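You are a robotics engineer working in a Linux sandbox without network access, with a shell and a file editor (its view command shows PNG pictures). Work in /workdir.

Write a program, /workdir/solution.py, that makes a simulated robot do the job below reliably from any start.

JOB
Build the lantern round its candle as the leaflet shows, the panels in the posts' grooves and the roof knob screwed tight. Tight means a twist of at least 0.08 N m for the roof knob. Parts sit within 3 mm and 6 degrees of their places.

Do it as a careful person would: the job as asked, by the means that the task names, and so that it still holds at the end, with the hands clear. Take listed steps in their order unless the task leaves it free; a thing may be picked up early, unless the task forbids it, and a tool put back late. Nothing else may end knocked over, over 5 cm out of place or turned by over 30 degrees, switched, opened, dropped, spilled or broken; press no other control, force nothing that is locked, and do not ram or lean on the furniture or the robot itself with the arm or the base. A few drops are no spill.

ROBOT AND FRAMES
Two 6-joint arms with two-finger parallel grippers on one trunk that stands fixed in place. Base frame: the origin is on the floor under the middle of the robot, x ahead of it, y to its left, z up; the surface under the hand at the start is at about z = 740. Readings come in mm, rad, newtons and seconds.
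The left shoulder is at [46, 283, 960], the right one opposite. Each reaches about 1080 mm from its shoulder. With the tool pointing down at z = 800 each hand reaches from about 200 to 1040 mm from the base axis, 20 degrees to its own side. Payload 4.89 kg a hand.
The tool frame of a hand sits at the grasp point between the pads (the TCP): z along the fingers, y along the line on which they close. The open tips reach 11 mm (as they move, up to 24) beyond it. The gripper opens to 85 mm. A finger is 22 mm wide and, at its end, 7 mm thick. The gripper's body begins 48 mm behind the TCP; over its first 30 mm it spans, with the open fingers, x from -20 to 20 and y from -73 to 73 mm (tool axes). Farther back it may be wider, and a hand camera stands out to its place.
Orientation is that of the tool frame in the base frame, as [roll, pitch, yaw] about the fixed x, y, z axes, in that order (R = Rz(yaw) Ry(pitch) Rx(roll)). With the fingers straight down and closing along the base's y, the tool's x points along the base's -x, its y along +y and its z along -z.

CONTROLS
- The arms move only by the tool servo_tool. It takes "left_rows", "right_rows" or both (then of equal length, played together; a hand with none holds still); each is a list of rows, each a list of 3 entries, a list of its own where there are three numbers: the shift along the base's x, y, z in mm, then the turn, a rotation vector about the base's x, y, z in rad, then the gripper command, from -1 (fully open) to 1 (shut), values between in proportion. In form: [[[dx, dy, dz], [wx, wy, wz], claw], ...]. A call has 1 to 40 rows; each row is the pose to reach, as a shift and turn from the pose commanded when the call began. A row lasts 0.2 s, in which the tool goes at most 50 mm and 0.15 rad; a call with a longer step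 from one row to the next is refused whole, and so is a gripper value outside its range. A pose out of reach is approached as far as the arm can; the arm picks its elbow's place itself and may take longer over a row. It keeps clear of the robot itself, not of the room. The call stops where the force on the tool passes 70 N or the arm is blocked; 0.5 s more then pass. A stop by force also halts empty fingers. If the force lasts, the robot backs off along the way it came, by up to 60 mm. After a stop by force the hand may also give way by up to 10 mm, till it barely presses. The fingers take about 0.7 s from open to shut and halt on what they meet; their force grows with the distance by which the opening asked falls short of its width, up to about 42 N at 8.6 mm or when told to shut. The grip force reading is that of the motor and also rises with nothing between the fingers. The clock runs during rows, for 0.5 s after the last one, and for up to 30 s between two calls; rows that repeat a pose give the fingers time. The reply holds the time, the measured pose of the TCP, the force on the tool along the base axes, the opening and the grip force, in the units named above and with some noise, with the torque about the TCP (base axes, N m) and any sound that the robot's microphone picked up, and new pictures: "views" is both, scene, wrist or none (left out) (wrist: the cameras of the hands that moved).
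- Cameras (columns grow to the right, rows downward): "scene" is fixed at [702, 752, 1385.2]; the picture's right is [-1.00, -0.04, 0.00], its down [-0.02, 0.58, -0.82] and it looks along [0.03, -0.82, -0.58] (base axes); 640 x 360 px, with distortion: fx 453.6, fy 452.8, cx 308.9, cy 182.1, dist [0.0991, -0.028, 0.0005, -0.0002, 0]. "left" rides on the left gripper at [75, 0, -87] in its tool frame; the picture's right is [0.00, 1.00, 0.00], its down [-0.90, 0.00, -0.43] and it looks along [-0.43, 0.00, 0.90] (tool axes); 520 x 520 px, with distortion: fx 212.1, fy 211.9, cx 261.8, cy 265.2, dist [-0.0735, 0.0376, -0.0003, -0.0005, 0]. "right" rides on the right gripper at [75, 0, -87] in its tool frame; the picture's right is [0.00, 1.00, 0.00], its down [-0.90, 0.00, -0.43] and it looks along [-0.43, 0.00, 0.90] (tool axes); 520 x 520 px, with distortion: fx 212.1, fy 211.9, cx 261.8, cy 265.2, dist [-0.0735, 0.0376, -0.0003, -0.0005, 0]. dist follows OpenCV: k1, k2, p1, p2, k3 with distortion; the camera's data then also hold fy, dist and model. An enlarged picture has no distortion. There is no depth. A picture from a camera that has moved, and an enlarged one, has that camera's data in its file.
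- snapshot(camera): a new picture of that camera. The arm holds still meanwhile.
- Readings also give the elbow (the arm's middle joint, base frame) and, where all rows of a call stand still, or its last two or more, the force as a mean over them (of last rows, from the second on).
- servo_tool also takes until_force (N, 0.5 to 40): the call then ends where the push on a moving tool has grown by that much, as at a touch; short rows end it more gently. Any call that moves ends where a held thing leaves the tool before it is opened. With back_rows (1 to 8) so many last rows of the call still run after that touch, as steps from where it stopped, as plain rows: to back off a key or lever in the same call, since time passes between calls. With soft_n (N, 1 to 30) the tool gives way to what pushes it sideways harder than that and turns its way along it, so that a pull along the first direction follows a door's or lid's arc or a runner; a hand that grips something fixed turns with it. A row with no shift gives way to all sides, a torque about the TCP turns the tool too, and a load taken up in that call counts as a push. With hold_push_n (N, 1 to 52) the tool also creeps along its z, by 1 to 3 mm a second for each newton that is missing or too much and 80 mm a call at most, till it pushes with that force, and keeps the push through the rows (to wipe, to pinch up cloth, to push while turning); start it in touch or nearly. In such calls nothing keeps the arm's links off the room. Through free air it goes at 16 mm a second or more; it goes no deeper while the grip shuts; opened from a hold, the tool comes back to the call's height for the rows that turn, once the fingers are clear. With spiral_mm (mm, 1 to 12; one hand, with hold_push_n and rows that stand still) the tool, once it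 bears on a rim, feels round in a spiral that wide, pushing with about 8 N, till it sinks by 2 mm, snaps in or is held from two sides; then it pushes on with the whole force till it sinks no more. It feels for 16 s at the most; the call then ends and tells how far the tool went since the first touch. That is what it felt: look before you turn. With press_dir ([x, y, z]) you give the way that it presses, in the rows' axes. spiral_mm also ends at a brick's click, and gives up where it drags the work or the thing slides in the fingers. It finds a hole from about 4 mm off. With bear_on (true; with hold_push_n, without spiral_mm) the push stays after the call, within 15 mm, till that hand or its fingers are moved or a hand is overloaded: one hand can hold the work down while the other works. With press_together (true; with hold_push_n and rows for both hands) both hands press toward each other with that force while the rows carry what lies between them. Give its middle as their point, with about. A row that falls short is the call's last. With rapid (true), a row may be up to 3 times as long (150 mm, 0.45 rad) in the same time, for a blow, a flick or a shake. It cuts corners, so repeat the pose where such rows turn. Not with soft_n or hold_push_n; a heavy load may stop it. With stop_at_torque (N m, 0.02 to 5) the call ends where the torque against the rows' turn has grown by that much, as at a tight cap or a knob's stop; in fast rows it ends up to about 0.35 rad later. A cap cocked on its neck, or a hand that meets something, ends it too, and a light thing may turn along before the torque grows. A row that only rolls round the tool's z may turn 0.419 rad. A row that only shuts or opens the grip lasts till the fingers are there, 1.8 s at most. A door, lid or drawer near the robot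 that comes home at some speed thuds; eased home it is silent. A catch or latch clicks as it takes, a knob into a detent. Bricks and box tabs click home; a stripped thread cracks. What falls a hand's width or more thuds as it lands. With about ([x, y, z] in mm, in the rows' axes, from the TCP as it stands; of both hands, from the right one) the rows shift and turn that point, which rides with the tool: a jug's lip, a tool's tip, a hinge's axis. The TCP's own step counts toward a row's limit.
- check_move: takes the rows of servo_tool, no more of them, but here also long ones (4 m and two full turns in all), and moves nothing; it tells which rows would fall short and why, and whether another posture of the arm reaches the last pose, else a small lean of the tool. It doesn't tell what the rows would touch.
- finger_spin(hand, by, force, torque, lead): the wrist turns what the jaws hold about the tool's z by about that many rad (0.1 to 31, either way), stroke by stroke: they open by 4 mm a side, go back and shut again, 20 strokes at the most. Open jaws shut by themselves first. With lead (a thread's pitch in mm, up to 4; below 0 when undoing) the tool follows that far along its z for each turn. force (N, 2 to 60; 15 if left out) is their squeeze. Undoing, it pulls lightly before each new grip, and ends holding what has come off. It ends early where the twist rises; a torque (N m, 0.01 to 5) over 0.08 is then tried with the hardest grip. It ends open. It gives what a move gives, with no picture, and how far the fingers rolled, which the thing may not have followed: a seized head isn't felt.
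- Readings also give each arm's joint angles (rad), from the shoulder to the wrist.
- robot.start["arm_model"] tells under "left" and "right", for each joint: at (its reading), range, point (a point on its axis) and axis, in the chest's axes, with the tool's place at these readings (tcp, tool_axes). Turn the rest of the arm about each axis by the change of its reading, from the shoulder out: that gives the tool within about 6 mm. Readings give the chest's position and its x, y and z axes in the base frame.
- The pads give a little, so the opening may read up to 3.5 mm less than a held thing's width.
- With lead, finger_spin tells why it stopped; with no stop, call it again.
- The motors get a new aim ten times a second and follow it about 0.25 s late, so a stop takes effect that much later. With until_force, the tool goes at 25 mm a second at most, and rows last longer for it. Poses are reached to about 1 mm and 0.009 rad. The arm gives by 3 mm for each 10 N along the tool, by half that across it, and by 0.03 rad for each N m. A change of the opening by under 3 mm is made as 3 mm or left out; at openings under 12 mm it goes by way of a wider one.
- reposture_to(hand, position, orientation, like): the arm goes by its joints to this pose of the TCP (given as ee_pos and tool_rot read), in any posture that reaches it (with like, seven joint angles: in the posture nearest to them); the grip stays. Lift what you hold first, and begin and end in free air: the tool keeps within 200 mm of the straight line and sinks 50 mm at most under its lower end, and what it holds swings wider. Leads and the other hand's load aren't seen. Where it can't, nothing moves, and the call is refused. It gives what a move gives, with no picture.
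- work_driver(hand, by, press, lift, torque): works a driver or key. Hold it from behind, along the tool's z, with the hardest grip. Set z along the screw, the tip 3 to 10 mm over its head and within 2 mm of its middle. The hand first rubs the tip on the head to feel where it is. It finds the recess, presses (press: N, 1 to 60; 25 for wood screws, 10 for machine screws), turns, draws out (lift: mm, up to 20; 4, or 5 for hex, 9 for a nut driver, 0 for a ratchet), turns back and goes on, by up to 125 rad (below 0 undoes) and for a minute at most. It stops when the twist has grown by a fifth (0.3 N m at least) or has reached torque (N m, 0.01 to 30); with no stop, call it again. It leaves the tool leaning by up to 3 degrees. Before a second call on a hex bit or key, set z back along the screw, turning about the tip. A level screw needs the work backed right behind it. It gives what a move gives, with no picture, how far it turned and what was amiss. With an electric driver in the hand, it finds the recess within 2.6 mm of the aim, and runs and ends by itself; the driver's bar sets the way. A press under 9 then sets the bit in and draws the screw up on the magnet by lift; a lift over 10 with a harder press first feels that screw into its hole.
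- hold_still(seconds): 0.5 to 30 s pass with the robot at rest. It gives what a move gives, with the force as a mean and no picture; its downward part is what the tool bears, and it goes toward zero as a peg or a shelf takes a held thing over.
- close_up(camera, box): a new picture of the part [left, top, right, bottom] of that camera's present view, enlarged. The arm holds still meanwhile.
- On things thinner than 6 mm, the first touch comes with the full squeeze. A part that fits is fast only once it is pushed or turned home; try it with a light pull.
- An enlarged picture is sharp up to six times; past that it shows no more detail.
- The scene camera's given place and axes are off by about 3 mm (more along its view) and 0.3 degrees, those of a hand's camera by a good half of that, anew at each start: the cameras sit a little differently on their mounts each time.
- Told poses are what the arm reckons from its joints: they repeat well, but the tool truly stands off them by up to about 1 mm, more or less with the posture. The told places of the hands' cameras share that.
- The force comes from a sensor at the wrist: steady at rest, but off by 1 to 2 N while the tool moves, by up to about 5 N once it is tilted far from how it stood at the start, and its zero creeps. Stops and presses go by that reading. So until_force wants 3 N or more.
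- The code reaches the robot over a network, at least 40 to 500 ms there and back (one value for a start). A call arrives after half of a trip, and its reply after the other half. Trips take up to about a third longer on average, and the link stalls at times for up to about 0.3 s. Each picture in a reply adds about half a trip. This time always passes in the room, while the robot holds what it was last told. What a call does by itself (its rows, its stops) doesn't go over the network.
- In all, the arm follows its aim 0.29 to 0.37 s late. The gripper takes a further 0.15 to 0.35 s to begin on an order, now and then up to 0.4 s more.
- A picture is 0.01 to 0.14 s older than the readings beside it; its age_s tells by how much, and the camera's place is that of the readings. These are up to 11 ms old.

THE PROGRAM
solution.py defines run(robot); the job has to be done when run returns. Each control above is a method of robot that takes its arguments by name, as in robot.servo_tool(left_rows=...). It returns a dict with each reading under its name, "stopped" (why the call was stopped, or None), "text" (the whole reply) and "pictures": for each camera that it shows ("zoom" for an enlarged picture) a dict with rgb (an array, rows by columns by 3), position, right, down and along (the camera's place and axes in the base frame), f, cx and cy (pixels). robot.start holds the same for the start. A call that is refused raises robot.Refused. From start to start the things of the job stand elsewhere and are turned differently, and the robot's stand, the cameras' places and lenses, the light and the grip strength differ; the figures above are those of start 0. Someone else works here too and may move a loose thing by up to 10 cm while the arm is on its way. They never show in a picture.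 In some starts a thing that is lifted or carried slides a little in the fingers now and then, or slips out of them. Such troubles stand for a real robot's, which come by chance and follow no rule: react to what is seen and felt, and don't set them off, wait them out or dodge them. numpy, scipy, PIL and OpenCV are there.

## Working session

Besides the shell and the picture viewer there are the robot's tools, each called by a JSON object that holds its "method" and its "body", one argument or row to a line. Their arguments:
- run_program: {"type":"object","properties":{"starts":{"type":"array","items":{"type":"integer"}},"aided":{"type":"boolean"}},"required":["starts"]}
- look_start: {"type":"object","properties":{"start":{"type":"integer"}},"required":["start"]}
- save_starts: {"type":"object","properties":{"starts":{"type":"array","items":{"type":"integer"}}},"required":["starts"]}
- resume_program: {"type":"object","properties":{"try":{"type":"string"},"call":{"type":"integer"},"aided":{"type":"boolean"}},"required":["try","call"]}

Start 0 reads:
time_s: 0.0
left_ee_pos: [663.2, 221.3, 1049.3]
left_tool_rot: [3.141, 0.0, 3.141]
left_wrist_force: [0.0, 0.0, 0.0]
left_ft_torque: [0.0, 0.0, 0.0]
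left_grip_width: 85.1
left_finger_force: 0.0
left_joint angles: [0.105, 0.325, 0.0, 1.429, 1.752, 1.571, 0.105]
left_elbow: [194.1, 399.0, 1363.0]
right_ee_pos: [607.7, -317.0, 1062.1]
right_tool_rot: [-3.141, 0.0, 3.141]
right_wrist_force: [0.0, 0.0, 0.0]
right_ft_torque: [0.0, 0.0, 0.0]
right_grip_width: 85.1
right_finger_force: 0.0
right_joint angles: [-0.058, 0.134, 0.0, 1.635, 1.77, 1.571, -0.056]
right_elbow: [117.0, -416.0, 1381.1]
chest position: [0.1, -0.1, 960.1]
chest axes: [[1.0, 0.0, 0.0], [0.0, 1.0, 0.0], [0.0, 0.0, 1.0]]
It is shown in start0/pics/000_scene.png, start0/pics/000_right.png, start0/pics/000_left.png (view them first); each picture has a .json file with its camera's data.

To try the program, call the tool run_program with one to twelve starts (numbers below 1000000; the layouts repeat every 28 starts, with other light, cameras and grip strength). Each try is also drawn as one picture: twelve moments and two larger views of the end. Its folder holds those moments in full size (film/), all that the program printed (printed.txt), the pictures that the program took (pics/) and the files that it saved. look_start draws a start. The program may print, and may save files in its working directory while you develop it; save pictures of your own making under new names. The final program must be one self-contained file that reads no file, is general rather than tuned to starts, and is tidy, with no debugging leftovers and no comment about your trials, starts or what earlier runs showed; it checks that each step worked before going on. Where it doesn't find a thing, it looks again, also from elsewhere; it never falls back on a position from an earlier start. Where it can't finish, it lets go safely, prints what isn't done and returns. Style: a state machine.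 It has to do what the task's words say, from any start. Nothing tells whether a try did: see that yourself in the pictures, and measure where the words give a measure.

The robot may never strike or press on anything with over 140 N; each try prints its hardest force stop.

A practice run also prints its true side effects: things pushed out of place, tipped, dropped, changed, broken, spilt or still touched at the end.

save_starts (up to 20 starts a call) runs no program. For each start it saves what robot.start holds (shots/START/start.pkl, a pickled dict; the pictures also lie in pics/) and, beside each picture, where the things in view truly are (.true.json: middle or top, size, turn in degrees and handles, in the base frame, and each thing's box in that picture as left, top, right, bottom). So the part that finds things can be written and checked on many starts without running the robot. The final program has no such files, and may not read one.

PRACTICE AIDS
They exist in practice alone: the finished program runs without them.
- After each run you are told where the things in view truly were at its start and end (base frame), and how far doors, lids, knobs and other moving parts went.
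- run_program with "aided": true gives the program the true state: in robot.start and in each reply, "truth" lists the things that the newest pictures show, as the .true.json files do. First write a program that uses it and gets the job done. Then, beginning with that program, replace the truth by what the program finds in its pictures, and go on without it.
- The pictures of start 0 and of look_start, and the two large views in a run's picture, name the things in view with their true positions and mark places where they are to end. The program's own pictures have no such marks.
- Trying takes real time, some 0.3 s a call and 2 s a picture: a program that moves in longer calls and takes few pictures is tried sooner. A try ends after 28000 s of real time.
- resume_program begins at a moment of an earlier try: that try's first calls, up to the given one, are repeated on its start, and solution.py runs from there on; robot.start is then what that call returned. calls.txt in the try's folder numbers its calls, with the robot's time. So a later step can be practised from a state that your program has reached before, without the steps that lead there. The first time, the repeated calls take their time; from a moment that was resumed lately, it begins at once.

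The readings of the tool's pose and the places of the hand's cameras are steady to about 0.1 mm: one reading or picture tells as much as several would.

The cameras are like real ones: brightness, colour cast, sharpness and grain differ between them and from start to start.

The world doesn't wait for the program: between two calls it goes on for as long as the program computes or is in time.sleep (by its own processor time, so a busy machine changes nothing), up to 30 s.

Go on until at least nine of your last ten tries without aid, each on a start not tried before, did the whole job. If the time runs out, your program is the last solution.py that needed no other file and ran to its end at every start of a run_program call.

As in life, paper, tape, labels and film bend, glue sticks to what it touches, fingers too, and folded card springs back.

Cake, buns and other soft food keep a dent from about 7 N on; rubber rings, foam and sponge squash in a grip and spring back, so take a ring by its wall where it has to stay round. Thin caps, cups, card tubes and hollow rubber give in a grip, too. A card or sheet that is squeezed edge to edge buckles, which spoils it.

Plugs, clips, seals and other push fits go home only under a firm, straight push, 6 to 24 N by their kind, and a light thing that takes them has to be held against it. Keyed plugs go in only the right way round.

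```bash
cd /workdir; ls -laR . | head -50; nproc; free -g; python3 -c "import cv2, scipy, numpy; print(cv2.__version__, scipy.__version__, numpy.__version__)"; for f in start0/pics/*.json; do echo $f; cat $f; echo; done
```

```text
.:
total 16
drwxr-xr-x  4 agent agent 4096 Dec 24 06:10 .
drwxr-xr-x 22 root  root  4096 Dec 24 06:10 ..
drwxr-xr-x  2 agent agent 4096 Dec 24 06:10 pics
drwxr-xr-x  3 agent agent 4096 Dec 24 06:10 start0

./pics:
total 8
drwxr-xr-x 2 agent agent 4096 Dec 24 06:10 .
drwxr-xr-x 4 agent agent 4096 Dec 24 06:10 ..

./start0:
total 12
drwxr-xr-x 3 agent agent 4096 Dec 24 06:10 .
drwxr-xr-x 4 agent agent 4096 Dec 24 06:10 ..
drwxr-xr-x 2 agent agent 4096 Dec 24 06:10 pics

./start0/pics:
total 1144
drwxr-xr-x 2 agent agent   4096 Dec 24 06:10 .
drwxr-xr-x 3 agent agent   4096 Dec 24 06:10 ..
-rw-r--r-- 1 agent agent    273 Jan  1  1970 000_left.json
-rw-r--r-- 1 agent agent 353358 Jan  1  1970 000_left.png
-rw-r--r-- 1 agent agent    273 Jan  1  1970 000_right.json
-rw-r--r-- 1 agent agent 422426 Jan  1  1970 000_right.png
-rw-r--r-- 1 agent agent    274 Jan  1  1970 000_scene.json
-rw-r--r-- 1 agent agent 364692 Jan  1  1970 000_scene.png
2
               total        used        free      shared  buff/cache   available
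Mem:               3           0           3           0           0           3
Swap:              0           0           0
4.12.0 1.16.1 2.3.5
start0/pics/000_left.json
{"position": [589.1, 221.7, 1137.1], "right": [0.0012, 1.0, -0.0015], "down": [0.903, -0.0005, 0.4298], "along": [0.4298, -0.0018, -0.903], "f": 212.1, "cx": 261.8, "cy": 265.2, "fy": 211.9, "dist": [-0.0735, 0.0376, -0.0003, -0.0005, 0], "model": "radial", "age_s": 0.091}
start0/pics/000_right.json
{"position": [532.8, -317.3, 1149.6], "right": [0.0007, 1.0, -0.0019], "down": [0.9026, 0.0002, 0.4305], "along": [0.4305, -0.002, -0.9026], "f": 212.1, "cx": 261.8, "cy": 265.2, "fy": 211.9, "dist": [-0.0735, 0.0376, -0.0003, -0.0005, 0], "model": "radial", "age_s": 0.09}
start0/pics/000_scene.json
{"position": [702.0, 752.0, 1385.2], "right": [-0.9992, -0.039, 0.0], "down": [-0.0225, 0.5751, -0.8178], "along": [0.0319, -0.8171, -0.5755], "f": 453.6, "cx": 308.9, "cy": 182.1, "fy": 452.8, "dist": [0.0991, -0.028, 0.0005, -0.0002, 0], "model": "radial", "age_s": 0.111}
```

View /workdir/start0/pics/000_scene.png

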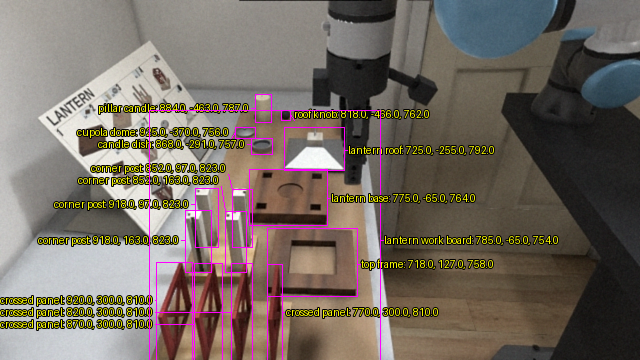

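View /workdir/start0/pics/000_left.png

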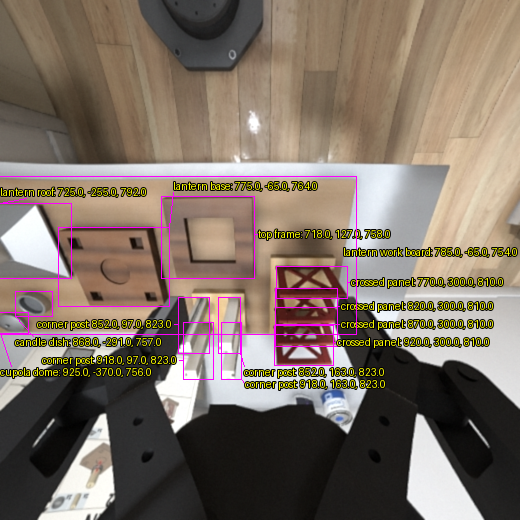

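View /workdir/start0/pics/000_right.png

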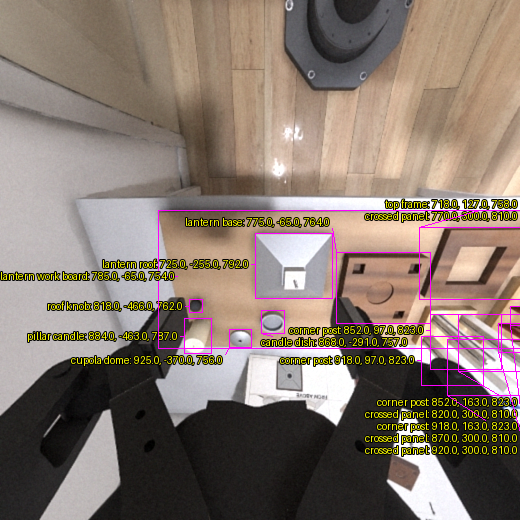

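{"method": "save_starts", "body": {
  "starts": [0,1,2,3,4,5,6,7,8,9,10,11,12,13]
}}

```text
shots/0: start.pkl, pics/000_scene.true.json, pics/000_right.true.json, pics/000_left.true.json
shots/1: start.pkl, pics/000_scene.true.json, pics/000_right.true.json, pics/000_left.true.json
shots/2: start.pkl, pics/000_scene.true.json, pics/000_right.true.json, pics/000_left.true.json
shots/3: start.pkl, pics/000_scene.true.json, pics/000_right.true.json, pics/000_left.true.json
shots/4: start.pkl, pics/000_scene.true.json, pics/000_right.true.json, pics/000_left.true.json
shots/5: start.pkl, pics/000_scene.true.json, pics/000_right.true.json, pics/000_left.true.json
shots/6: start.pkl, pics/000_scene.true.json, pics/000_right.true.json, pics/000_left.true.json
shots/7: start.pkl, pics/000_scene.true.json, pics/000_right.true.json, pics/000_left.true.json
shots/8: start.pkl, pics/000_scene.true.json, pics/000_right.true.json, pics/000_left.true.json
shots/9: start.pkl, pics/000_scene.true.json, pics/000_right.true.json, pics/000_left.true.json
shots/10: start.pkl, pics/000_scene.true.json, pics/000_right.true.json, pics/000_left.true.json
shots/11: start.pkl, pics/000_scene.true.json, pics/000_right.true.json, pics/000_left.true.json
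shots/12: start.pkl, pics/000_scene.true.json, pics/000_right.true.json, pics/000_left.true.json
shots/13: start.pkl, pics/000_scene.true.json, pics/000_right.true.json, pics/000_left.true.json
```

{"method": "look_start", "body": {
  "start": 1
}}

```text
time_s: 0.0
left_ee_pos: [573.7, 222.5, 1024.3]
left_tool_rot: [3.142, 0.0, -3.142]
left_wrist_force: [0.0, 0.0, 0.0]
left_ft_torque: [0.0, 0.0, 0.0]
left_grip_width: 85.1
left_finger_force: 0.0
left_joint angles: [0.122, 0.14, 0.0, 1.728, 1.868, 1.571, 0.12]
left_elbow: [118.0, 406.0, 1381.1]
right_ee_pos: [643.7, -304.0, 1078.1]
right_tool_rot: [3.142, 0.0, -3.141]
right_wrist_force: [0.0, 0.0, 0.0]
right_ft_torque: [0.0, 0.0, 0.0]
right_grip_width: 85.1
right_finger_force: 0.1
right_joint angles: [-0.031, 0.218, 0.0, 1.494, 1.71, 1.571, -0.031]
right_elbow: [152.1, -415.8, 1375.1]
chest position: [0.0, -0.1, 959.8]
chest axes: [[1.0, 0.0, 0.0], [0.0, 1.0, 0.0], [0.0, 0.0, 1.0]]
pictures: runs/002_start1/pics/000_scene.png, runs/002_start1/pics/000_right.png, runs/002_start1/pics/000_left.png
```

```bash
cd /workdir; ls shots/0 shots/0/pics; cat shots/0/pics/000_scene.true.json; echo; python3 -c "
import pickle
s=pickle.load(open('shots/0/start.pkl','rb'))
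for k,v in s.items():
    if k=='pictures':
        for c,p in v.items(): print(c,{a:(b if a!='rgb' else b.shape) for a,b in p.items()})
    else: print(k,':',v)
"
```

```text
shots/0:
pics
start.pkl

shots/0/pics:
000_left.json
000_left.png
000_left.true.json
000_right.json
000_right.png
000_right.true.json
000_scene.json
000_scene.png
000_scene.true.json
{"time_s": 0.0, "things": [{"name": "candle dish", "centre": [868.0, -291.0, 757.0], "size": [56.0, 56.0, 16.0], "yaw": -163.0, "tilt": 0, "foot_top_z": [749.0, 765.0], "box": [251, 138, 272, 154]}, {"name": "pillar candle", "centre": [884.0, -463.0, 787.0], "size": [44.0, 44.0, 77.0], "yaw": 74.0, "tilt": 0, "foot_top_z": [749.0, 826.0], "box": [255, 94, 271, 122]}, {"name": "corner post", "centre": [852.0, 163.0, 823.0], "size": [22.0, 22.0, 140.0], "yaw": -90.0, "tilt": 0, "foot_top_z": [753.0, 893.0], "box": [225, 211, 246, 272]}, {"name": "crossed panel", "centre": [770.0, 300.0, 810.0], "size": [103.0, 6.0, 115.0], "yaw": -90.0, "tilt": 0, "foot_top_z": [753.0, 868.0], "box": [267, 264, 282, 364]}, {"name": "corner post", "centre": [852.0, 97.0, 823.0], "size": [22.0, 22.0, 140.0], "yaw": -180.0, "tilt": 0, "foot_top_z": [753.0, 893.0], "box": [232, 189, 252, 247]}, {"name": "crossed panel", "centre": [820.0, 300.0, 810.0], "size": [103.0, 6.0, 115.0], "yaw": -90.0, "tilt": 0, "foot_top_z": [753.0, 868.0], "box": [231, 263, 252, 364]}, {"name": "corner post", "centre": [918.0, 163.0, 823.0], "size": [22.0, 22.0, 140.0], "yaw": 0.0, "tilt": 0, "foot_top_z": [753.0, 893.0], "box": [185, 210, 211, 272]}, {"name": "crossed panel", "centre": [870.0, 300.0, 810.0], "size": [103.0, 6.0, 115.0], "yaw": -90.0, "tilt": 0, "foot_top_z": [753.0, 868.0], "box": [194, 263, 222, 363]}, {"name": "corner post", "centre": [918.0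, 97.0, 823.0], "size": [22.0, 22.0, 140.0], "yaw": -90.0, "tilt": 0, "foot_top_z": [753.0, 893.0], "box": [195, 188, 218, 247]}, {"name": "crossed panel", "centre": [920.0, 300.0, 810.0], "size": [103.0, 6.0, 115.0], "yaw": -90.0, "tilt": 0, "foot_top_z": [753.0, 868.0], "box": [156, 262, 192, 362]}, {"name": "top frame", "centre": [718.0, 127.0, 758.0], "size": [156.0, 156.0, 18.0], "yaw": -90.0, "tilt": 0, "foot_top_z": [749.0, 767.0], "box": [267, 228, 357, 296]}, {"name": "lantern roof", "centre": [725.0, -255.0, 792.0], "size": [148.0, 148.0, 86.0], "yaw": -90.0, "tilt": 0, "foot_top_z": [749.0, 835.0], "box": [284, 127, 344, 170]}, {"name": "cupola dome", "centre": [925.0, -370.0, 756.0], "size": [54.0, 51.0, 14.0], "yaw": -168.0, "tilt": 0, "foot_top_z": [749.0, 763.0], "box": [235, 127, 255, 138]}, {"name": "roof knob", "centre": [818.0, -466.0, 762.0], "size": [28.0, 28.0, 26.0], "yaw": -101.0, "tilt": 0, "foot_top_z": [749.0, 775.0], "box": [281, 110, 290, 120]}, {"name": "lantern work board", "centre": [785.0, -65.0, 754.0], "size": [900.0, 350.0, 29.0], "yaw": -90.0, "tilt": 0, "foot_top_z": [740.0, 769.0], "box": [149, 110, 380, 366]}, {"name": "lantern base", "centre": [775.0, -65.0, 764.0], "size": [164.0, 164.0, 30.0], "yaw": -90.0, "tilt": 0, "foot_top_z": [749.0, 779.0], "box": [249, 169, 327, 225]}]}
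stopped : None
text : time_s: 0.0
left_ee_pos: [663.2, 221.3, 1049.3]
left_tool_rot: [3.141, 0.0, 3.141]
left_wrist_force: [0.0, 0.0, 0.0]
left_ft_torque: [0.0, 0.0, 0.0]
left_grip_width: 85.1
left_finger_force: 0.0
left_joint angles: [0.105, 0.325, 0.0, 1.429, 1.752, 1.571, 0.105]
left_elbow: [194.1, 399.0, 1363.0]
right_ee_pos: [607.7, -317.0, 1062.1]
right_tool_rot: [-3.141, 0.0, 3.141]
right_wrist_force: [0.0, 0.0, 0.0]
right_ft_torque: [0.0, 0.0, 0.0]
right_grip_width: 85.1
right_finger_force: 0.0
right_joint angles: [-0.058, 0.134, 0.0, 1.635, 1.77, 1.571, -0.056]
right_elbow: [117.0, -416.0, 1381.1]
chest position: [0.1, -0.1, 960.1]
chest axes: [[1.0, 0.0, 0.0], [0.0, 1.0, 0.0], [0.0, 0.0, 1.0]]
time_s : 0.0
left_ee_pos : [663.2, 221.3, 1049.3]
left_tool_rot : [3.141, 0.0, 3.141]
left_wrist_force : [0.0, 0.0, 0.0]
left_ft_torque : [0.0, 0.0, 0.0]
left_grip_width : 85.1
left_finger_force : 0.0
left_joint angles : [0.105, 0.325, 0.0, 1.429, 1.752, 1.571, 0.105]
left_elbow : [194.1, 399.0, 1363.0]
right_ee_pos : [607.7, -317.0, 1062.1]
right_tool_rot : [-3.141, 0.0, 3.141]
right_wrist_force : [0.0, 0.0, 0.0]
right_ft_torque : [0.0, 0.0, 0.0]
right_grip_width : 85.1
right_finger_force : 0.0
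right_joint angles : [-0.058, 0.134, 0.0, 1.635, 1.77, 1.571, -0.056]
right_elbow : [117.0, -416.0, 1381.1]
chest position : [0.1, -0.1, 960.1]
chest axes : [[1.0, 0.0, 0.0], [0.0, 1.0, 0.0], [0.0, 0.0, 1.0]]
scene {'position': array([ 702. ,  752. , 1385.2]), 'right': array([-0.9992, -0.039 ,  0.    ]), 'down': array([-0.0225,  0.5751, -0.8178]), 'along': array([ 0.0319, -0.8171, -0.5755]), 'f': 453.6, 'cx': 308.9, 'cy': 182.1, 'fy': 452.8, 'dist': array([ 0.0991, -0.028 ,  0.0005, -0.0002,  0.    ]), 'model': 'radial', 'age_s': 0.111, 'rgb': (360, 640, 3)}
right {'position': array([ 532.8, -317.3, 1149.6]), 'right': array([ 7.0e-04,  1.0e+00, -1.9e-03]), 'down': array([9.026e-01, 2.000e-04, 4.305e-01]), 'along': array([ 0.4305, -0.002 , -0.9026]), 'f': 212.1, 'cx': 261.8, 'cy': 265.2, 'fy': 211.9, 'dist': array([-0.0735,  0.0376, -0.0003, -0.0005,  0.    ]), 'model': 'radial', 'age_s': 0.09, 'rgb': (520, 520, 3)}
left {'position': array([ 589.1,  221.7, 1137.1]), 'right': array([ 0.0012,  1.    , -0.0015]), 'down': array([ 9.030e-01, -5.000e-04,  4.298e-01]), 'along': array([ 0.4298, -0.0018, -0.903 ]), 'f': 212.1, 'cx': 261.8, 'cy': 265.2, 'fy': 211.9, 'dist': array([-0.0735,  0.0376, -0.0003, -0.0005,  0.    ]), 'model': 'radial', 'age_s': 0.091, 'rgb': (520, 520, 3)}
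arm_model : {'left': {'at': [0.10559, 0.32446, 0.0, 1.4289, 1.75283, 1.57097, 0.10507], 'range': [[-2.96706, 2.96706], [-1.65806, 1.95477], [0.0, 0.0], [0.03491, 2.86234], [-1.15192, 4.76475], [-2.96706, 2.96706], [-3.05433, 3.05433]], 'point': [[60.0, 420.0, 0.0], [45.5, 282.8, 0.0], [45.5, 282.8, 0.0], [194.0, 398.8, 402.8], [577.4, 358.1, 331.6], [564.0, 231.8, 331.6], [663.4, 221.3, 231.6]], 'axis': [[0.0, 0.0, -1.0], [0.1054, 0.9944, 0.0], [0.0, 0.0, 0.0], [0.1054, 0.9944, 0.0], [-0.1054, -0.9944, 0.0], [0.9944, -0.1054, -0.0007], [0.0006, -0.0002, 1.0]], 'slides': [False, False, False, False, False, False, False], 'tcp': [663.3, 221.4, 89.5], 'tool_axes': [[-1.0, 0.0005, 0.0006], [0.0005, 1.0, 0.0002], [-0.0006, 0.0002, -1.0]]}, 'right': {'at': [-0.05672, 0.13369, 0.0, 1.6352, 1.76889, 1.57097, -0.05672], 'range': [[-2.96706, 2.96706], [-1.65806, 1.95477], [0.0, 0.0], [0.03491, 2.86234], [-1.15192, 4.76475], [-2.96706, 2.96706], [-3.05433, 3.05433]], 'point': [[60.0, -420.0, 0.0], [67.8, -282.2, 0.0], [67.8, -282.2, 0.0], [117.0, -416.2, 421.2], [500.7, -438.0, 344.0], [507.9, -311.2, 344.0], [607.7, -316.9, 244.0]], 'axis': [[0.0, 0.0, 1.0], [0.0567, 0.9984, 0.0], [0.0, 0.0, 0.0], [0.0567, 0.9984, 0.0], [-0.0567, -0.9984, 0.0], [-0.9984, 0.0567, 0.0], [0.0, -0.0002, -1.0]], 'slides': [False, False, False, False, False, False, False], 'tcp': [607.7, -317.0, 102.0], 'tool_axes': [[-1.0, 0.0001, 0.0], [0.0001, 1.0, -0.0002], [0.0, -0.0002, -1.0]]}}
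```

View /workdir/runs/002_start1/pics/000_scene.png

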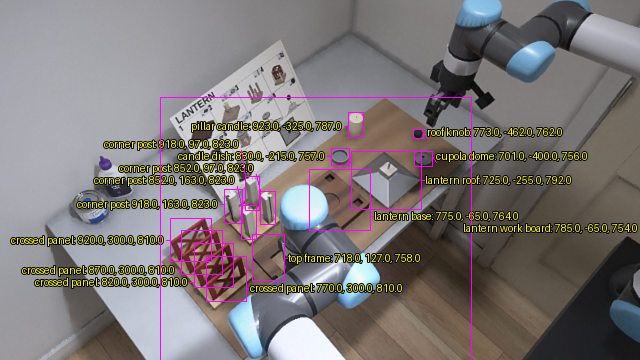

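{"method": "save_starts", "body": {
  "starts": [14,15,16,17,18,19,20,21,22,23,24,25,26,27]
}}

```text
shots/14: start.pkl, pics/000_scene.true.json, pics/000_right.true.json, pics/000_left.true.json
shots/15: start.pkl, pics/000_scene.true.json, pics/000_right.true.json, pics/000_left.true.json
shots/16: start.pkl, pics/000_scene.true.json, pics/000_right.true.json, pics/000_left.true.json
shots/17: start.pkl, pics/000_scene.true.json, pics/000_right.true.json, pics/000_left.true.json
shots/18: start.pkl, pics/000_scene.true.json, pics/000_right.true.json, pics/000_left.true.json
shots/19: start.pkl, pics/000_scene.true.json, pics/000_right.true.json, pics/000_left.true.json
shots/20: start.pkl, pics/000_scene.true.json, pics/000_right.true.json, pics/000_left.true.json
shots/21: start.pkl, pics/000_scene.true.json, pics/000_right.true.json, pics/000_left.true.json
shots/22: start.pkl, pics/000_scene.true.json, pics/000_right.true.json, pics/000_left.true.json
shots/23: start.pkl, pics/000_scene.true.json, pics/000_right.true.json, pics/000_left.true.json
shots/24: start.pkl, pics/000_scene.true.json, pics/000_right.true.json, pics/000_left.true.json
shots/25: start.pkl, pics/000_scene.true.json, pics/000_right.true.json, pics/000_left.true.json
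shots/26: start.pkl, pics/000_scene.true.json, pics/000_right.true.json, pics/000_left.true.json
shots/27: start.pkl, pics/000_scene.true.json, pics/000_right.true.json, pics/000_left.true.json
```

```bash
cd /workdir; cat > tools_layouts.py <<'E'
import json,pickle,glob,numpy as np
for s in range(28):
    th={}
    for c in ['scene','left','right']:
        for t in json.load(open(f'shots/{s}/pics/000_{c}.true.json'))['things']:
            th[(t['name'],tuple(t['centre']))]=t
    st=pickle.load(open(f'shots/{s}/start.pkl','rb'))
    print('==',s,'scene',st['pictures']['scene']['position'],'L',st['left_ee_pos'],'R',st['right_ee_pos'], 'f', st['pictures']['left']['f'],st['pictures']['right']['f'],st['pictures']['scene']['f'])
    by={}
    for (n,c),t in sorted(th.items()):
        by.setdefault(n,[]).append(t)
    for n,l in by.items():
        print('   ',n,l[0]['size'],[(tuple(int(x) for x in t['centre']),int(t['yaw'])) for t in l])
E
python3 tools_layouts.py | head -150
```

```text
== 0 scene [ 702.   752.  1385.2] L [663.2, 221.3, 1049.3] R [607.7, -317.0, 1062.1] f 212.1 212.1 453.6
    candle dish [56.0, 56.0, 16.0] [((868, -291, 757), -163)]
    corner post [22.0, 22.0, 140.0] [((852, 97, 823), -180), ((852, 163, 823), -90), ((918, 97, 823), -90), ((918, 163, 823), 0)]
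    crossed panel [103.0, 6.0, 115.0] [((770, 300, 810), -90), ((820, 300, 810), -90), ((870, 300, 810), -90), ((920, 300, 810), -90)]
    cupola dome [54.0, 51.0, 14.0] [((925, -370, 756), -168)]
    lantern base [164.0, 164.0, 30.0] [((775, -65, 764), -90)]
    lantern roof [148.0, 148.0, 86.0] [((725, -255, 792), -90)]
    lantern work board [900.0, 350.0, 29.0] [((785, -65, 754), -90)]
    pillar candle [44.0, 44.0, 77.0] [((884, -463, 787), 74)]
    roof knob [28.0, 28.0, 26.0] [((818, -466, 762), -101)]
    top frame [156.0, 156.0, 18.0] [((718, 127, 758), -90)]
== 1 scene [ 281.7  488.9 1940.3] L [573.7, 222.5, 1024.3] R [643.7, -304.0, 1078.1] f 212.1 212.1 478.9
    candle dish [56.0, 56.0, 16.0] [((880, -215, 757), -90)]
    corner post [22.0, 22.0, 140.0] [((852, 97, 823), -180), ((852, 163, 823), -90), ((918, 97, 823), -90), ((918, 163, 823), 0)]
    crossed panel [103.0, 6.0, 115.0] [((770, 300, 810), -90), ((820, 300, 810), -90), ((870, 300, 810), -90), ((920, 300, 810), -90)]
    cupola dome [54.0, 51.0, 14.0] [((701, -400, 756), 73)]
    lantern base [164.0, 164.0, 30.0] [((775, -65, 764), -90)]
    lantern roof [148.0, 148.0, 86.0] [((725, -255, 792), -90)]
    lantern work board [900.0, 350.0, 29.0] [((785, -65, 754), -90)]
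    pillar candle [44.0, 44.0, 77.0] [((923, -325, 787), 5)]
    roof knob [28.0, 28.0, 26.0] [((773, -462, 762), 72)]
    top frame [156.0, 156.0, 18.0] [((718, 127, 758), -90)]
== 2 scene [ 521.2  697.3 1377.3] L [628.8, 242.8, 1038.1] R [528.4, -186.7, 1015.6] f 212.1 212.1 473.6
    candle dish [56.0, 56.0, 16.0] [((891, -262, 757), -164)]
    corner post [22.0, 22.0, 140.0] [((852, 97, 823), -180), ((852, 163, 823), -90), ((918, 97, 823), -90), ((918, 163, 823), 0)]
    crossed panel [103.0, 6.0, 115.0] [((770, 300, 810), -90), ((820, 300, 810), -90), ((870, 300, 810), -90), ((920, 300, 810), -90)]
    cupola dome [54.0, 51.0, 14.0] [((935, -440, 756), 40)]
    lantern base [164.0, 164.0, 30.0] [((775, -65, 764), -90)]
    lantern roof [148.0, 148.0, 86.0] [((725, -255, 792), -90)]
    lantern work board [900.0, 350.0, 29.0] [((785, -65, 754), -90)]
    pillar candle [44.0, 44.0, 77.0] [((914, -359, 787), 176)]
    roof knob [28.0, 28.0, 26.0] [((746, -444, 762), -65)]
    top frame [156.0, 156.0, 18.0] [((718, 127, 758), -90)]
== 3 scene [ 552.3  -34.8 1819. ] L [611.2, 365.2, 1058.5] R [527.1, -190.4, 1009.4] f 212.1 212.1 452.9
    candle dish [56.0, 56.0, 16.0] [((930, -165, 757), -90)]
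    corner post [22.0, 22.0, 140.0] [((902, 147, 823), -180), ((902, 213, 823), -90), ((968, 147, 823), -90), ((968, 213, 823), 0)]
    crossed panel [103.0, 6.0, 115.0] [((820, 350, 810), -90), ((870, 350, 810), -90), ((920, 350, 810), -90), ((970, 350, 810), -90)]
    cupola dome [54.0, 51.0, 14.0] [((906, -351, 756), 81)]
    lantern base [164.0, 164.0, 30.0] [((825, -15, 764), -90)]
    lantern roof [148.0, 148.0, 86.0] [((775, -205, 792), -90)]
    pillar candle [44.0, 44.0, 77.0] [((930, -255, 787), -90)]
    roof knob [28.0, 28.0, 26.0] [((832, -426, 762), -154)]
    top frame [156.0, 156.0, 18.0] [((768, 177, 758), -90)]
== 4 scene [ 525.   471.9 1635.4] L [546.1, 271.5, 1044.6] R [559.6, -278.7, 1025.5] f 212.1 212.1 381.3
    candle dish [56.0, 56.0, 16.0] [((880, -215, 757), -90)]
    corner post [22.0, 22.0, 140.0] [((852, 97, 823), -180), ((852, 163, 823), -90), ((918, 97, 823), -90), ((918, 163, 823), 0)]
    crossed panel [103.0, 6.0, 115.0] [((770, 300, 810), -90), ((820, 300, 810), -90), ((870, 300, 810), -90), ((920, 300, 810), -90)]
    cupola dome [54.0, 51.0, 14.0] [((900, -427, 756), -70)]
    lantern base [164.0, 164.0, 30.0] [((775, -65, 764), -90)]
    lantern roof [148.0, 148.0, 86.0] [((725, -255, 792), -90)]
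    pillar candle [44.0, 44.0, 77.0] [((902, -314, 787), -179)]
    roof knob [28.0, 28.0, 26.0] [((728, -364, 762), -83)]
    top frame [156.0, 156.0, 18.0] [((718, 127, 758), -90)]
== 5 scene [ 427.4  695.2 1947.3] L [602.6, 329.1, 1020.6] R [528.2, -187.8, 1095.1] f 212.1 212.1 478.9
    candle dish [56.0, 56.0, 16.0] [((975, -311, 754), 62)]
    corner post [22.0, 22.0, 140.0] [((852, 197, 823), 180), ((852, 263, 823), -90), ((918, 197, 823), -90), ((918, 263, 823), 0)]
    crossed panel [103.0, 6.0, 115.0] [((770, 400, 810), -90), ((820, 400, 810), -90), ((870, 400, 810), -90), ((920, 400, 810), -90)]
    cupola dome [54.0, 51.0, 14.0] [((841, -217, 756), -5)]
    lantern base [164.0, 164.0, 30.0] [((775, 35, 764), -90)]
    lantern roof [148.0, 148.0, 86.0] [((725, -155, 792), -90)]
    lantern work board [900.0, 350.0, 29.0] [((785, 35, 754), -90)]
    pillar candle [44.0, 44.0, 77.0] [((718, -319, 787), 11)]
    roof knob [28.0, 28.0, 26.0] [((755, -379, 762), -136)]
    top frame [156.0, 156.0, 18.0] [((718, 227, 758), -90)]
== 6 scene [ 463.5  821.9 1919.3] L [585.3, 292.3, 1082.9] R [537.4, -159.8, 1053.8] f 212.1 212.1 478.9
    candle dish [56.0, 56.0, 16.0] [((924, -171, 757), 127)]
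    corner post [22.0, 22.0, 140.0] [((852, 197, 823), -180), ((852, 263, 823), -90), ((918, 197, 823), -90), ((918, 263, 823), 0)]
    crossed panel [103.0, 6.0, 115.0] [((770, 400, 810), -90), ((820, 400, 810), -90), ((870, 400, 810), -90), ((920, 400, 810), -90)]
    cupola dome [54.0, 51.0, 14.0] [((780, -376, 756), 52)]
    lantern base [164.0, 164.0, 30.0] [((775, 35, 764), -90)]
    lantern roof [148.0, 148.0, 86.0] [((725, -155, 792), -90)]
    lantern work board [900.0, 350.0, 29.0] [((785, 35, 754), -90)]
    pillar candle [44.0, 44.0, 77.0] [((804, -276, 787), -65)]
    roof knob [28.0, 28.0, 26.0] [((935, -276, 762), 1)]
    top frame [156.0, 156.0, 18.0] [((718, 227, 758), -90)]
== 7 scene [ 518.   387.6 1637.5] L [541.7, 144.0, 1035.8] R [649.9, -447.3, 1073.7] f 212.1 212.1 385.5
    candle dish [56.0, 56.0, 16.0] [((953, -438, 757), 95)]
    corner post [22.0, 22.0, 140.0] [((852, -3, 823), -180), ((852, 63, 823), -90), ((918, -3, 823), -90), ((918, 63, 823), 0)]
    crossed panel [103.0, 6.0, 115.0] [((770, 200, 810), -90), ((820, 200, 810), -90), ((870, 200, 810), -90), ((920, 200, 810), -90)]
    cupola dome [54.0, 51.0, 14.0] [((850, -407, 756), 55)]
    lantern base [164.0, 164.0, 30.0] [((775, -165, 764), -90)]
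    lantern roof [148.0, 148.0, 86.0] [((725, -355, 792), -90)]
    pillar candle [44.0, 44.0, 77.0] [((907, -586, 787), 67)]
    roof knob [28.0, 28.0, 26.0] [((829, -588, 762), -167)]
    top frame [156.0, 156.0, 18.0] [((718, 27, 758), -90)]
== 8 scene [ 364.1  606.9 1972.4] L [574.4, 227.1, 1032.3] R [529.5, -183.5, 1085.1] f 212.1 212.1 478.9
    candle dish [56.0, 56.0, 16.0] [((880, -215, 757), -90)]
    corner post [22.0, 22.0, 140.0] [((852, 97, 823), -180), ((852, 163, 823), -90), ((918, 97, 823), -90), ((918, 163, 823), 0)]
    crossed panel [103.0, 6.0, 115.0] [((770, 300, 810), -90), ((820, 300, 810), -90), ((870, 300, 810), -90), ((920, 300, 810), -90)]
    cupola dome [54.0, 51.0, 14.0] [((710, -424, 756), 147)]
    lantern base [164.0, 164.0, 30.0] [((775, -65, 764), -90)]
    lantern roof [148.0, 148.0, 86.0] [((725, -255, 792), -90)]
    lantern work board [900.0, 350.0, 29.0] [((785, -65, 754), -90)]
    pillar candle [44.0, 44.0, 77.0] [((916, -317, 787), -131)]
    roof knob [28.0, 28.0, 26.0] [((848, -490, 762), 117)]
    top frame [156.0, 156.0, 18.0] [((718, 127, 758), -90)]
== 9 scene [ 459.9  502.2 1585.9] L [524.8, 281.3, 1049.4] R [592.1, -268.8, 1029.3] f 212.1 212.1 462.2
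    candle dish [56.0, 56.0, 16.0] [((880, -215, 757), -90)]
    corner post [22.0, 22.0, 140.0] [((852, 97, 823), -180), ((852, 163, 823), -90), ((918, 97, 823), -90), ((918, 163, 823), 0)]
    crossed panel [103.0, 6.0, 115.0] [((770, 300, 810), -90), ((820, 300, 810), -90), ((870, 300, 810), -90), ((920, 300, 810), -90)]
    cupola dome [54.0, 51.0, 14.0] [((880, -427, 756), -94)]
    lantern base [164.0, 164.0, 30.0] [((775, -65, 764), -90)]
    lantern roof [148.0, 148.0, 86.0] [((725, -255, 792), -90)]
    lantern work board [900.0, 350.0, 29.0] [((785, -65, 754), -90)]
    pillar candle [44.0, 44.0, 77.0] [((798, -479, 787), 115)]
    roof knob [28.0, 28.0, 26.0] [((739, -362, 762), -25)]
    top frame [156.0, 156.0, 18.0] [((718, 127, 758), -90)]
== 10 scene [ 104.9  852.3 2222.4] L [602.1, 348.6, 1070.8] R [531.9, -177.1, 1078.4] f 212.1 212.1 478.9
    candle dish [56.0, 56.0, 16.0] [((968, -237, 755), 145)]
    corner post [22.0, 22.0, 140.0] [((852, 197, 823), -180), ((852, 263, 823), -90), ((918, 197, 823), -90), ((918, 263, 823), 0)]
    crossed panel [103.0, 6.0, 115.0] [((770, 400, 810), -90), ((820, 400, 810), -90), ((870, 400, 810), -90), ((920, 400, 810), -90)]
    cupola dome [54.0, 51.0, 14.0] [((746, -388, 756), 162)]
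    lantern roof [148.0, 148.0, 86.0] [((725, -155, 792), -90)]
    pillar candle [44.0, 44.0, 77.0] [((880, -205, 787), -90)]
    roof knob [28.0, 28.0, 26.0] [((823, -336, 762), 63)]
    top frame [156.0, 156.0, 18.0] [((718, 227, 758), -90)]
== 11 scene [ 394.8  743.9 1927.7] L [588.1, 335.1, 1103.4] R [533.4, -171.1, 1085.8] f 212.1 212.1 478.9
    candle dish [56.0, 56.0, 16.0] [((858, -184, 757), 116)]
    corner post [22.0, 22.0, 140.0] [((852, 197, 823), -180), ((852, 263, 823), -90), ((918, 197, 823), -90), ((918, 263, 823), 0)]
    crossed panel [103.0, 6.0, 115.0] [((770, 400, 810), -90), ((820, 400, 810), -90), ((870, 400, 810), -90), ((920, 400, 810), -90)]
    cupola dome [54.0, 51.0, 14.0] [((823, -405, 756), -106)]
    lantern roof [148.0, 148.0, 86.0] [((725, -155, 792), -90)]
    pillar candle [44.0, 44.0, 77.0] [((708, -278, 787), 16)]
    roof knob [28.0, 28.0, 26.0] [((851, -318, 762), 11)]
    top frame [156.0, 156.0, 18.0] [((718, 227, 758), -90)]
== 12 scene [ 428.8   66.  1765.1] L [555.6, 265.3, 996.4] R [717.1, -318.6, 1005.6] f 212.1 212.1 478.9
    candle dish [56.0, 56.0, 16.0] [((865, -251, 757), -3)]
    corner post [22.0, 22.0, 140.0] [((852, 97, 823), -180), ((852, 163, 823), -90), ((918, 97, 823), -90), ((918, 163, 823), 0)]
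    crossed panel [103.0, 6.0, 115.0] [((770, 300, 810), -90), ((820, 300, 810), -90), ((870, 300, 810), -90), ((920, 300, 810), -90)]
    cupola dome [54.0, 51.0, 14.0] [((943, -403, 756), -10)]
    lantern base [164.0, 164.0, 30.0] [((775, -65, 764), -90)]
    lantern roof [148.0, 148.0, 86.0] [((725, -255, 792), -90)]
    lantern work board [900.0, 350.0, 29.0] [((785, -65, 754), -90)]
    pillar candle [44.0, 44.0, 77.0] [((849, -330, 787), 88)]
    roof knob [28.0, 28.0, 26.0] [((770, -394, 762), 29)]
    top frame [156.0, 156.0, 18.0] [((718, 127, 758), -90)]
== 13 scene [ 591.9  584.4 1672.1] L [629.5, 442.0, 1053.6] R [541.3, -145.8, 1072.2] f 212.1 212.1 395.4
    candle dish [56.0, 56.0, 16.0] [((622, -37, 757), 85)]
    corner post [22.0, 22.0, 140.0] [((852, 197, 823), -180), ((852, 263, 823), -90), ((918, 197, 823), -90), ((918, 263, 823), 0)]
    crossed panel [103.0, 6.0, 115.0] [((770, 400, 810), -90), ((820, 400, 810), -90), ((870, 400, 810), -90), ((920, 400, 810), -90)]
    cupola dome [54.0, 51.0, 14.0] [((876, -223, 756), 36)]
    lantern base [164.0, 164.0, 30.0] [((775, 35, 764), -90)]
    lantern roof [148.0, 148.0, 86.0] [((725, -155, 792), -90)]
    pillar candle [44.0, 44.0, 77.0] [((745, -352, 787), 176)]
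    roof knob [28.0, 28.0, 26.0] [((940, -298, 762), -44)]
    top frame [156.0, 156.0, 18.0] [((718, 227, 758), -90)]
== 14 scene [ 495.7  564.4 1622.6] L [635.3, 280.3, 1016.4] R [646.9, -195.2, 1068.0] f 212.1 212.1 378.6
    candle dish [56.0, 56.0, 16.0] [((954, -268, 757), 82)]
    corner post [22.0, 22.0, 140.0] [((852, 197, 823), -180), ((852, 263, 823), -90), ((918, 197, 823), -90), ((918, 263, 823), 0)]
    crossed panel [103.0, 6.0, 115.0] [((770, 400, 810), -90), ((820, 400, 810), -90), ((870, 400, 810), -90), ((920, 400, 810), -90)]
```

```bash
cd /workdir; cat > tools_layouts.py <<'E'
import json,pickle,glob,numpy as np
for s in range(28):
    th={}
    for c in ['scene','left','right']:
        for t in json.load(open(f'shots/{s}/pics/000_{c}.true.json'))['things']:
            th[(t['name'],tuple(t['centre']))]=t
    st=pickle.load(open(f'shots/{s}/start.pkl','rb'))
    by={}
    for (n,c),t in sorted(th.items()):
        by.setdefault(n,[]).append(t)
    o=f'{s:2d} '
    for n in ['lantern base','top frame','lantern roof','candle dish','pillar candle','cupola dome','roof knob']:
        if n in by:
            t=by[n][0]; o+=n.split()[-1]+str(tuple(int(x) for x in t['centre']))+(f"y{t['yaw']:.0f}" if n[:3] in('lan','top') and t['yaw']!=-90 else '')+(f"T{t['tilt']}" if t['tilt'] else '')+' '
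    print(o.replace(', ',','), [int(t['yaw']) for t in by.get('corner post',[])], set(by)-{'lantern base','top frame','lantern roof','candle dish','pillar candle','cupola dome','roof knob','corner post','crossed panel','lantern work board'})
E
python3 tools_layouts.py
python3 - <<'E'
from PIL import Image
for k,cam in enumerate(['left','right']):
    W=Image.new('RGB',(7*280,4*280))
    for s in range(28):
        im=Image.open(f'/workdir/shots/{s}/pics/000_{cam}.png').resize((280,280),Image.LANCZOS)
        W.paste(im,((s%7)*280,(s//7)*280))
    W.save(f'/workdir/pics/all_{cam}.png')
W=Image.new('RGB',(5*400,6*225))
for s in range(28):
    im=Image.open(f'/workdir/shots/{s}/pics/000_scene.png').resize((400,225),Image.LANCZOS)
    W.paste(im,((s%5)*400,(s//5)*225))
W.save(f'/workdir/pics/all_scene.png')
E
```

```text
 0 base(775,-65,764) frame(718,127,758) roof(725,-255,792) dish(868,-291,757) candle(884,-463,787) dome(925,-370,756) knob(818,-466,762)  [-180, -90, -90, 0] set()
 1 base(775,-65,764) frame(718,127,758) roof(725,-255,792) dish(880,-215,757) candle(923,-325,787) dome(701,-400,756) knob(773,-462,762)  [-180, -90, -90, 0] set()
 2 base(775,-65,764) frame(718,127,758) roof(725,-255,792) dish(891,-262,757) candle(914,-359,787) dome(935,-440,756) knob(746,-444,762)  [-180, -90, -90, 0] set()
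 3 base(825,-15,764) frame(768,177,758) roof(775,-205,792) dish(930,-165,757) candle(930,-255,787) dome(906,-351,756) knob(832,-426,762)  [-180, -90, -90, 0] set()
 4 base(775,-65,764) frame(718,127,758) roof(725,-255,792) dish(880,-215,757) candle(902,-314,787) dome(900,-427,756) knob(728,-364,762)  [-180, -90, -90, 0] set()
 5 base(775,35,764) frame(718,227,758) roof(725,-155,792) dish(975,-311,754)T13 candle(718,-319,787) dome(841,-217,756) knob(755,-379,762)  [180, -90, -90, 0] set()
 6 base(775,35,764) frame(718,227,758) roof(725,-155,792) dish(924,-171,757) candle(804,-276,787) dome(780,-376,756) knob(935,-276,762)  [-180, -90, -90, 0] set()
 7 base(775,-165,764) frame(718,27,758) roof(725,-355,792) dish(953,-438,757) candle(907,-586,787) dome(850,-407,756) knob(829,-588,762)  [-180, -90, -90, 0] set()
 8 base(775,-65,764) frame(718,127,758) roof(725,-255,792) dish(880,-215,757) candle(916,-317,787) dome(710,-424,756) knob(848,-490,762)  [-180, -90, -90, 0] set()
 9 base(775,-65,764) frame(718,127,758) roof(725,-255,792) dish(880,-215,757) candle(798,-479,787) dome(880,-427,756) knob(739,-362,762)  [-180, -90, -90, 0] set()
10 frame(718,227,758) roof(725,-155,792) dish(968,-237,755)T16 candle(880,-205,787) dome(746,-388,756) knob(823,-336,762)  [-180, -90, -90, 0] set()
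11 frame(718,227,758) roof(725,-155,792) dish(858,-184,757) candle(708,-278,787) dome(823,-405,756) knob(851,-318,762)  [-180, -90, -90, 0] set()
12 base(775,-65,764) frame(718,127,758) roof(725,-255,792) dish(865,-251,757) candle(849,-330,787) dome(943,-403,756) knob(770,-394,762)  [-180, -90, -90, 0] set()
13 base(775,35,764) frame(718,227,758) roof(725,-155,792) dish(622,-37,757) candle(745,-352,787) dome(876,-223,756) knob(940,-298,762)  [-180, -90, -90, 0] set()
14 base(775,35,764) frame(718,227,758) roof(725,-155,792) dish(954,-268,757) candle(851,-368,787) dome(736,-350,756) knob(733,-269,762)  [-180, -90, -90, 0] set()
15 base(825,-15,764) frame(768,177,758) roof(775,-205,792) dish(676,-26,757) candle(900,-273,787) dome(959,-371,756) knob(878,-396,762)  [-180, -90, -90, 0] set()
16 base(775,-65,764) frame(718,127,758) roof(725,-255,792) dish(880,-215,757) candle(880,-305,787) dome(871,-423,756) knob(744,-457,762)  [-180, -90, -90, 0] set()
17 base(775,35,764) frame(718,227,758) roof(725,-155,792) dish(916,-184,757) candle(926,-264,787) dome(889,-375,756) knob(739,-292,762)  [-180, -90, -90, 0] set()
18 base(775,-65,764) frame(718,127,758) roof(725,-255,792) dish(880,-215,757) candle(874,-419,787) dome(738,-450,756) knob(861,-498,762)  [-180, -90, -90, 0] set()
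19 base(775,35,764) frame(718,227,758) roof(725,-155,792) dish(974,-298,754)T13 candle(903,-228,787) dome(870,-360,756) knob(785,-400,762)  [180, -90, -90, 0] set()
20 frame(718,127,758) roof(725,-255,792) dish(851,-283,757) candle(815,-404,787) dome(913,-415,756) knob(840,-469,762)  [-180, -90, -90, 0] set()
21 base(775,-165,764) frame(718,27,758) roof(725,-355,792) dish(880,-315,757) candle(897,-576,787) dome(705,-477,756) knob(797,-566,762)  [-180, -90, -90, 0] set()
22 base(775,-15,764) frame(718,177,758) roof(725,-205,792) dish(873,-234,757) candle(886,-321,787) dome(721,-411,756) knob(890,-400,762)  [-180, -90, -90, 0] set()
23 base(775,-65,764) frame(718,127,758) roof(725,-255,792) dish(880,-215,757) candle(809,-392,787) dome(945,-436,756) knob(755,-485,762)  [-180, -90, -90, 0] set()
24 base(775,-165,764) frame(718,27,758) roof(723,-400,792)y-91 dish(880,-315,757) candle(846,-421,787) dome(905,-523,756) knob(739,-576,762)  [-180, -90, -90, 0] set()
25 base(775,-165,764) frame(718,27,758) roof(725,-355,792) dish(963,-441,757)T20 candle(769,-517,787) dome(848,-520,756) knob(676,-468,762)  [-180, -90, -90, 0] set()
26 base(775,-65,764) frame(718,127,758) roof(725,-255,792) dish(880,-215,757) candle(931,-305,787) dome(851,-499,756) knob(748,-478,762)  [-180, -90, -90, 0] set()
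27 base(775,-65,764) frame(718,127,758) roof(725,-255,792) dish(880,-215,757) candle(944,-341,787) dome(836,-426,756) knob(764,-360,762)  [-180, -90, -90, 0] set()
```

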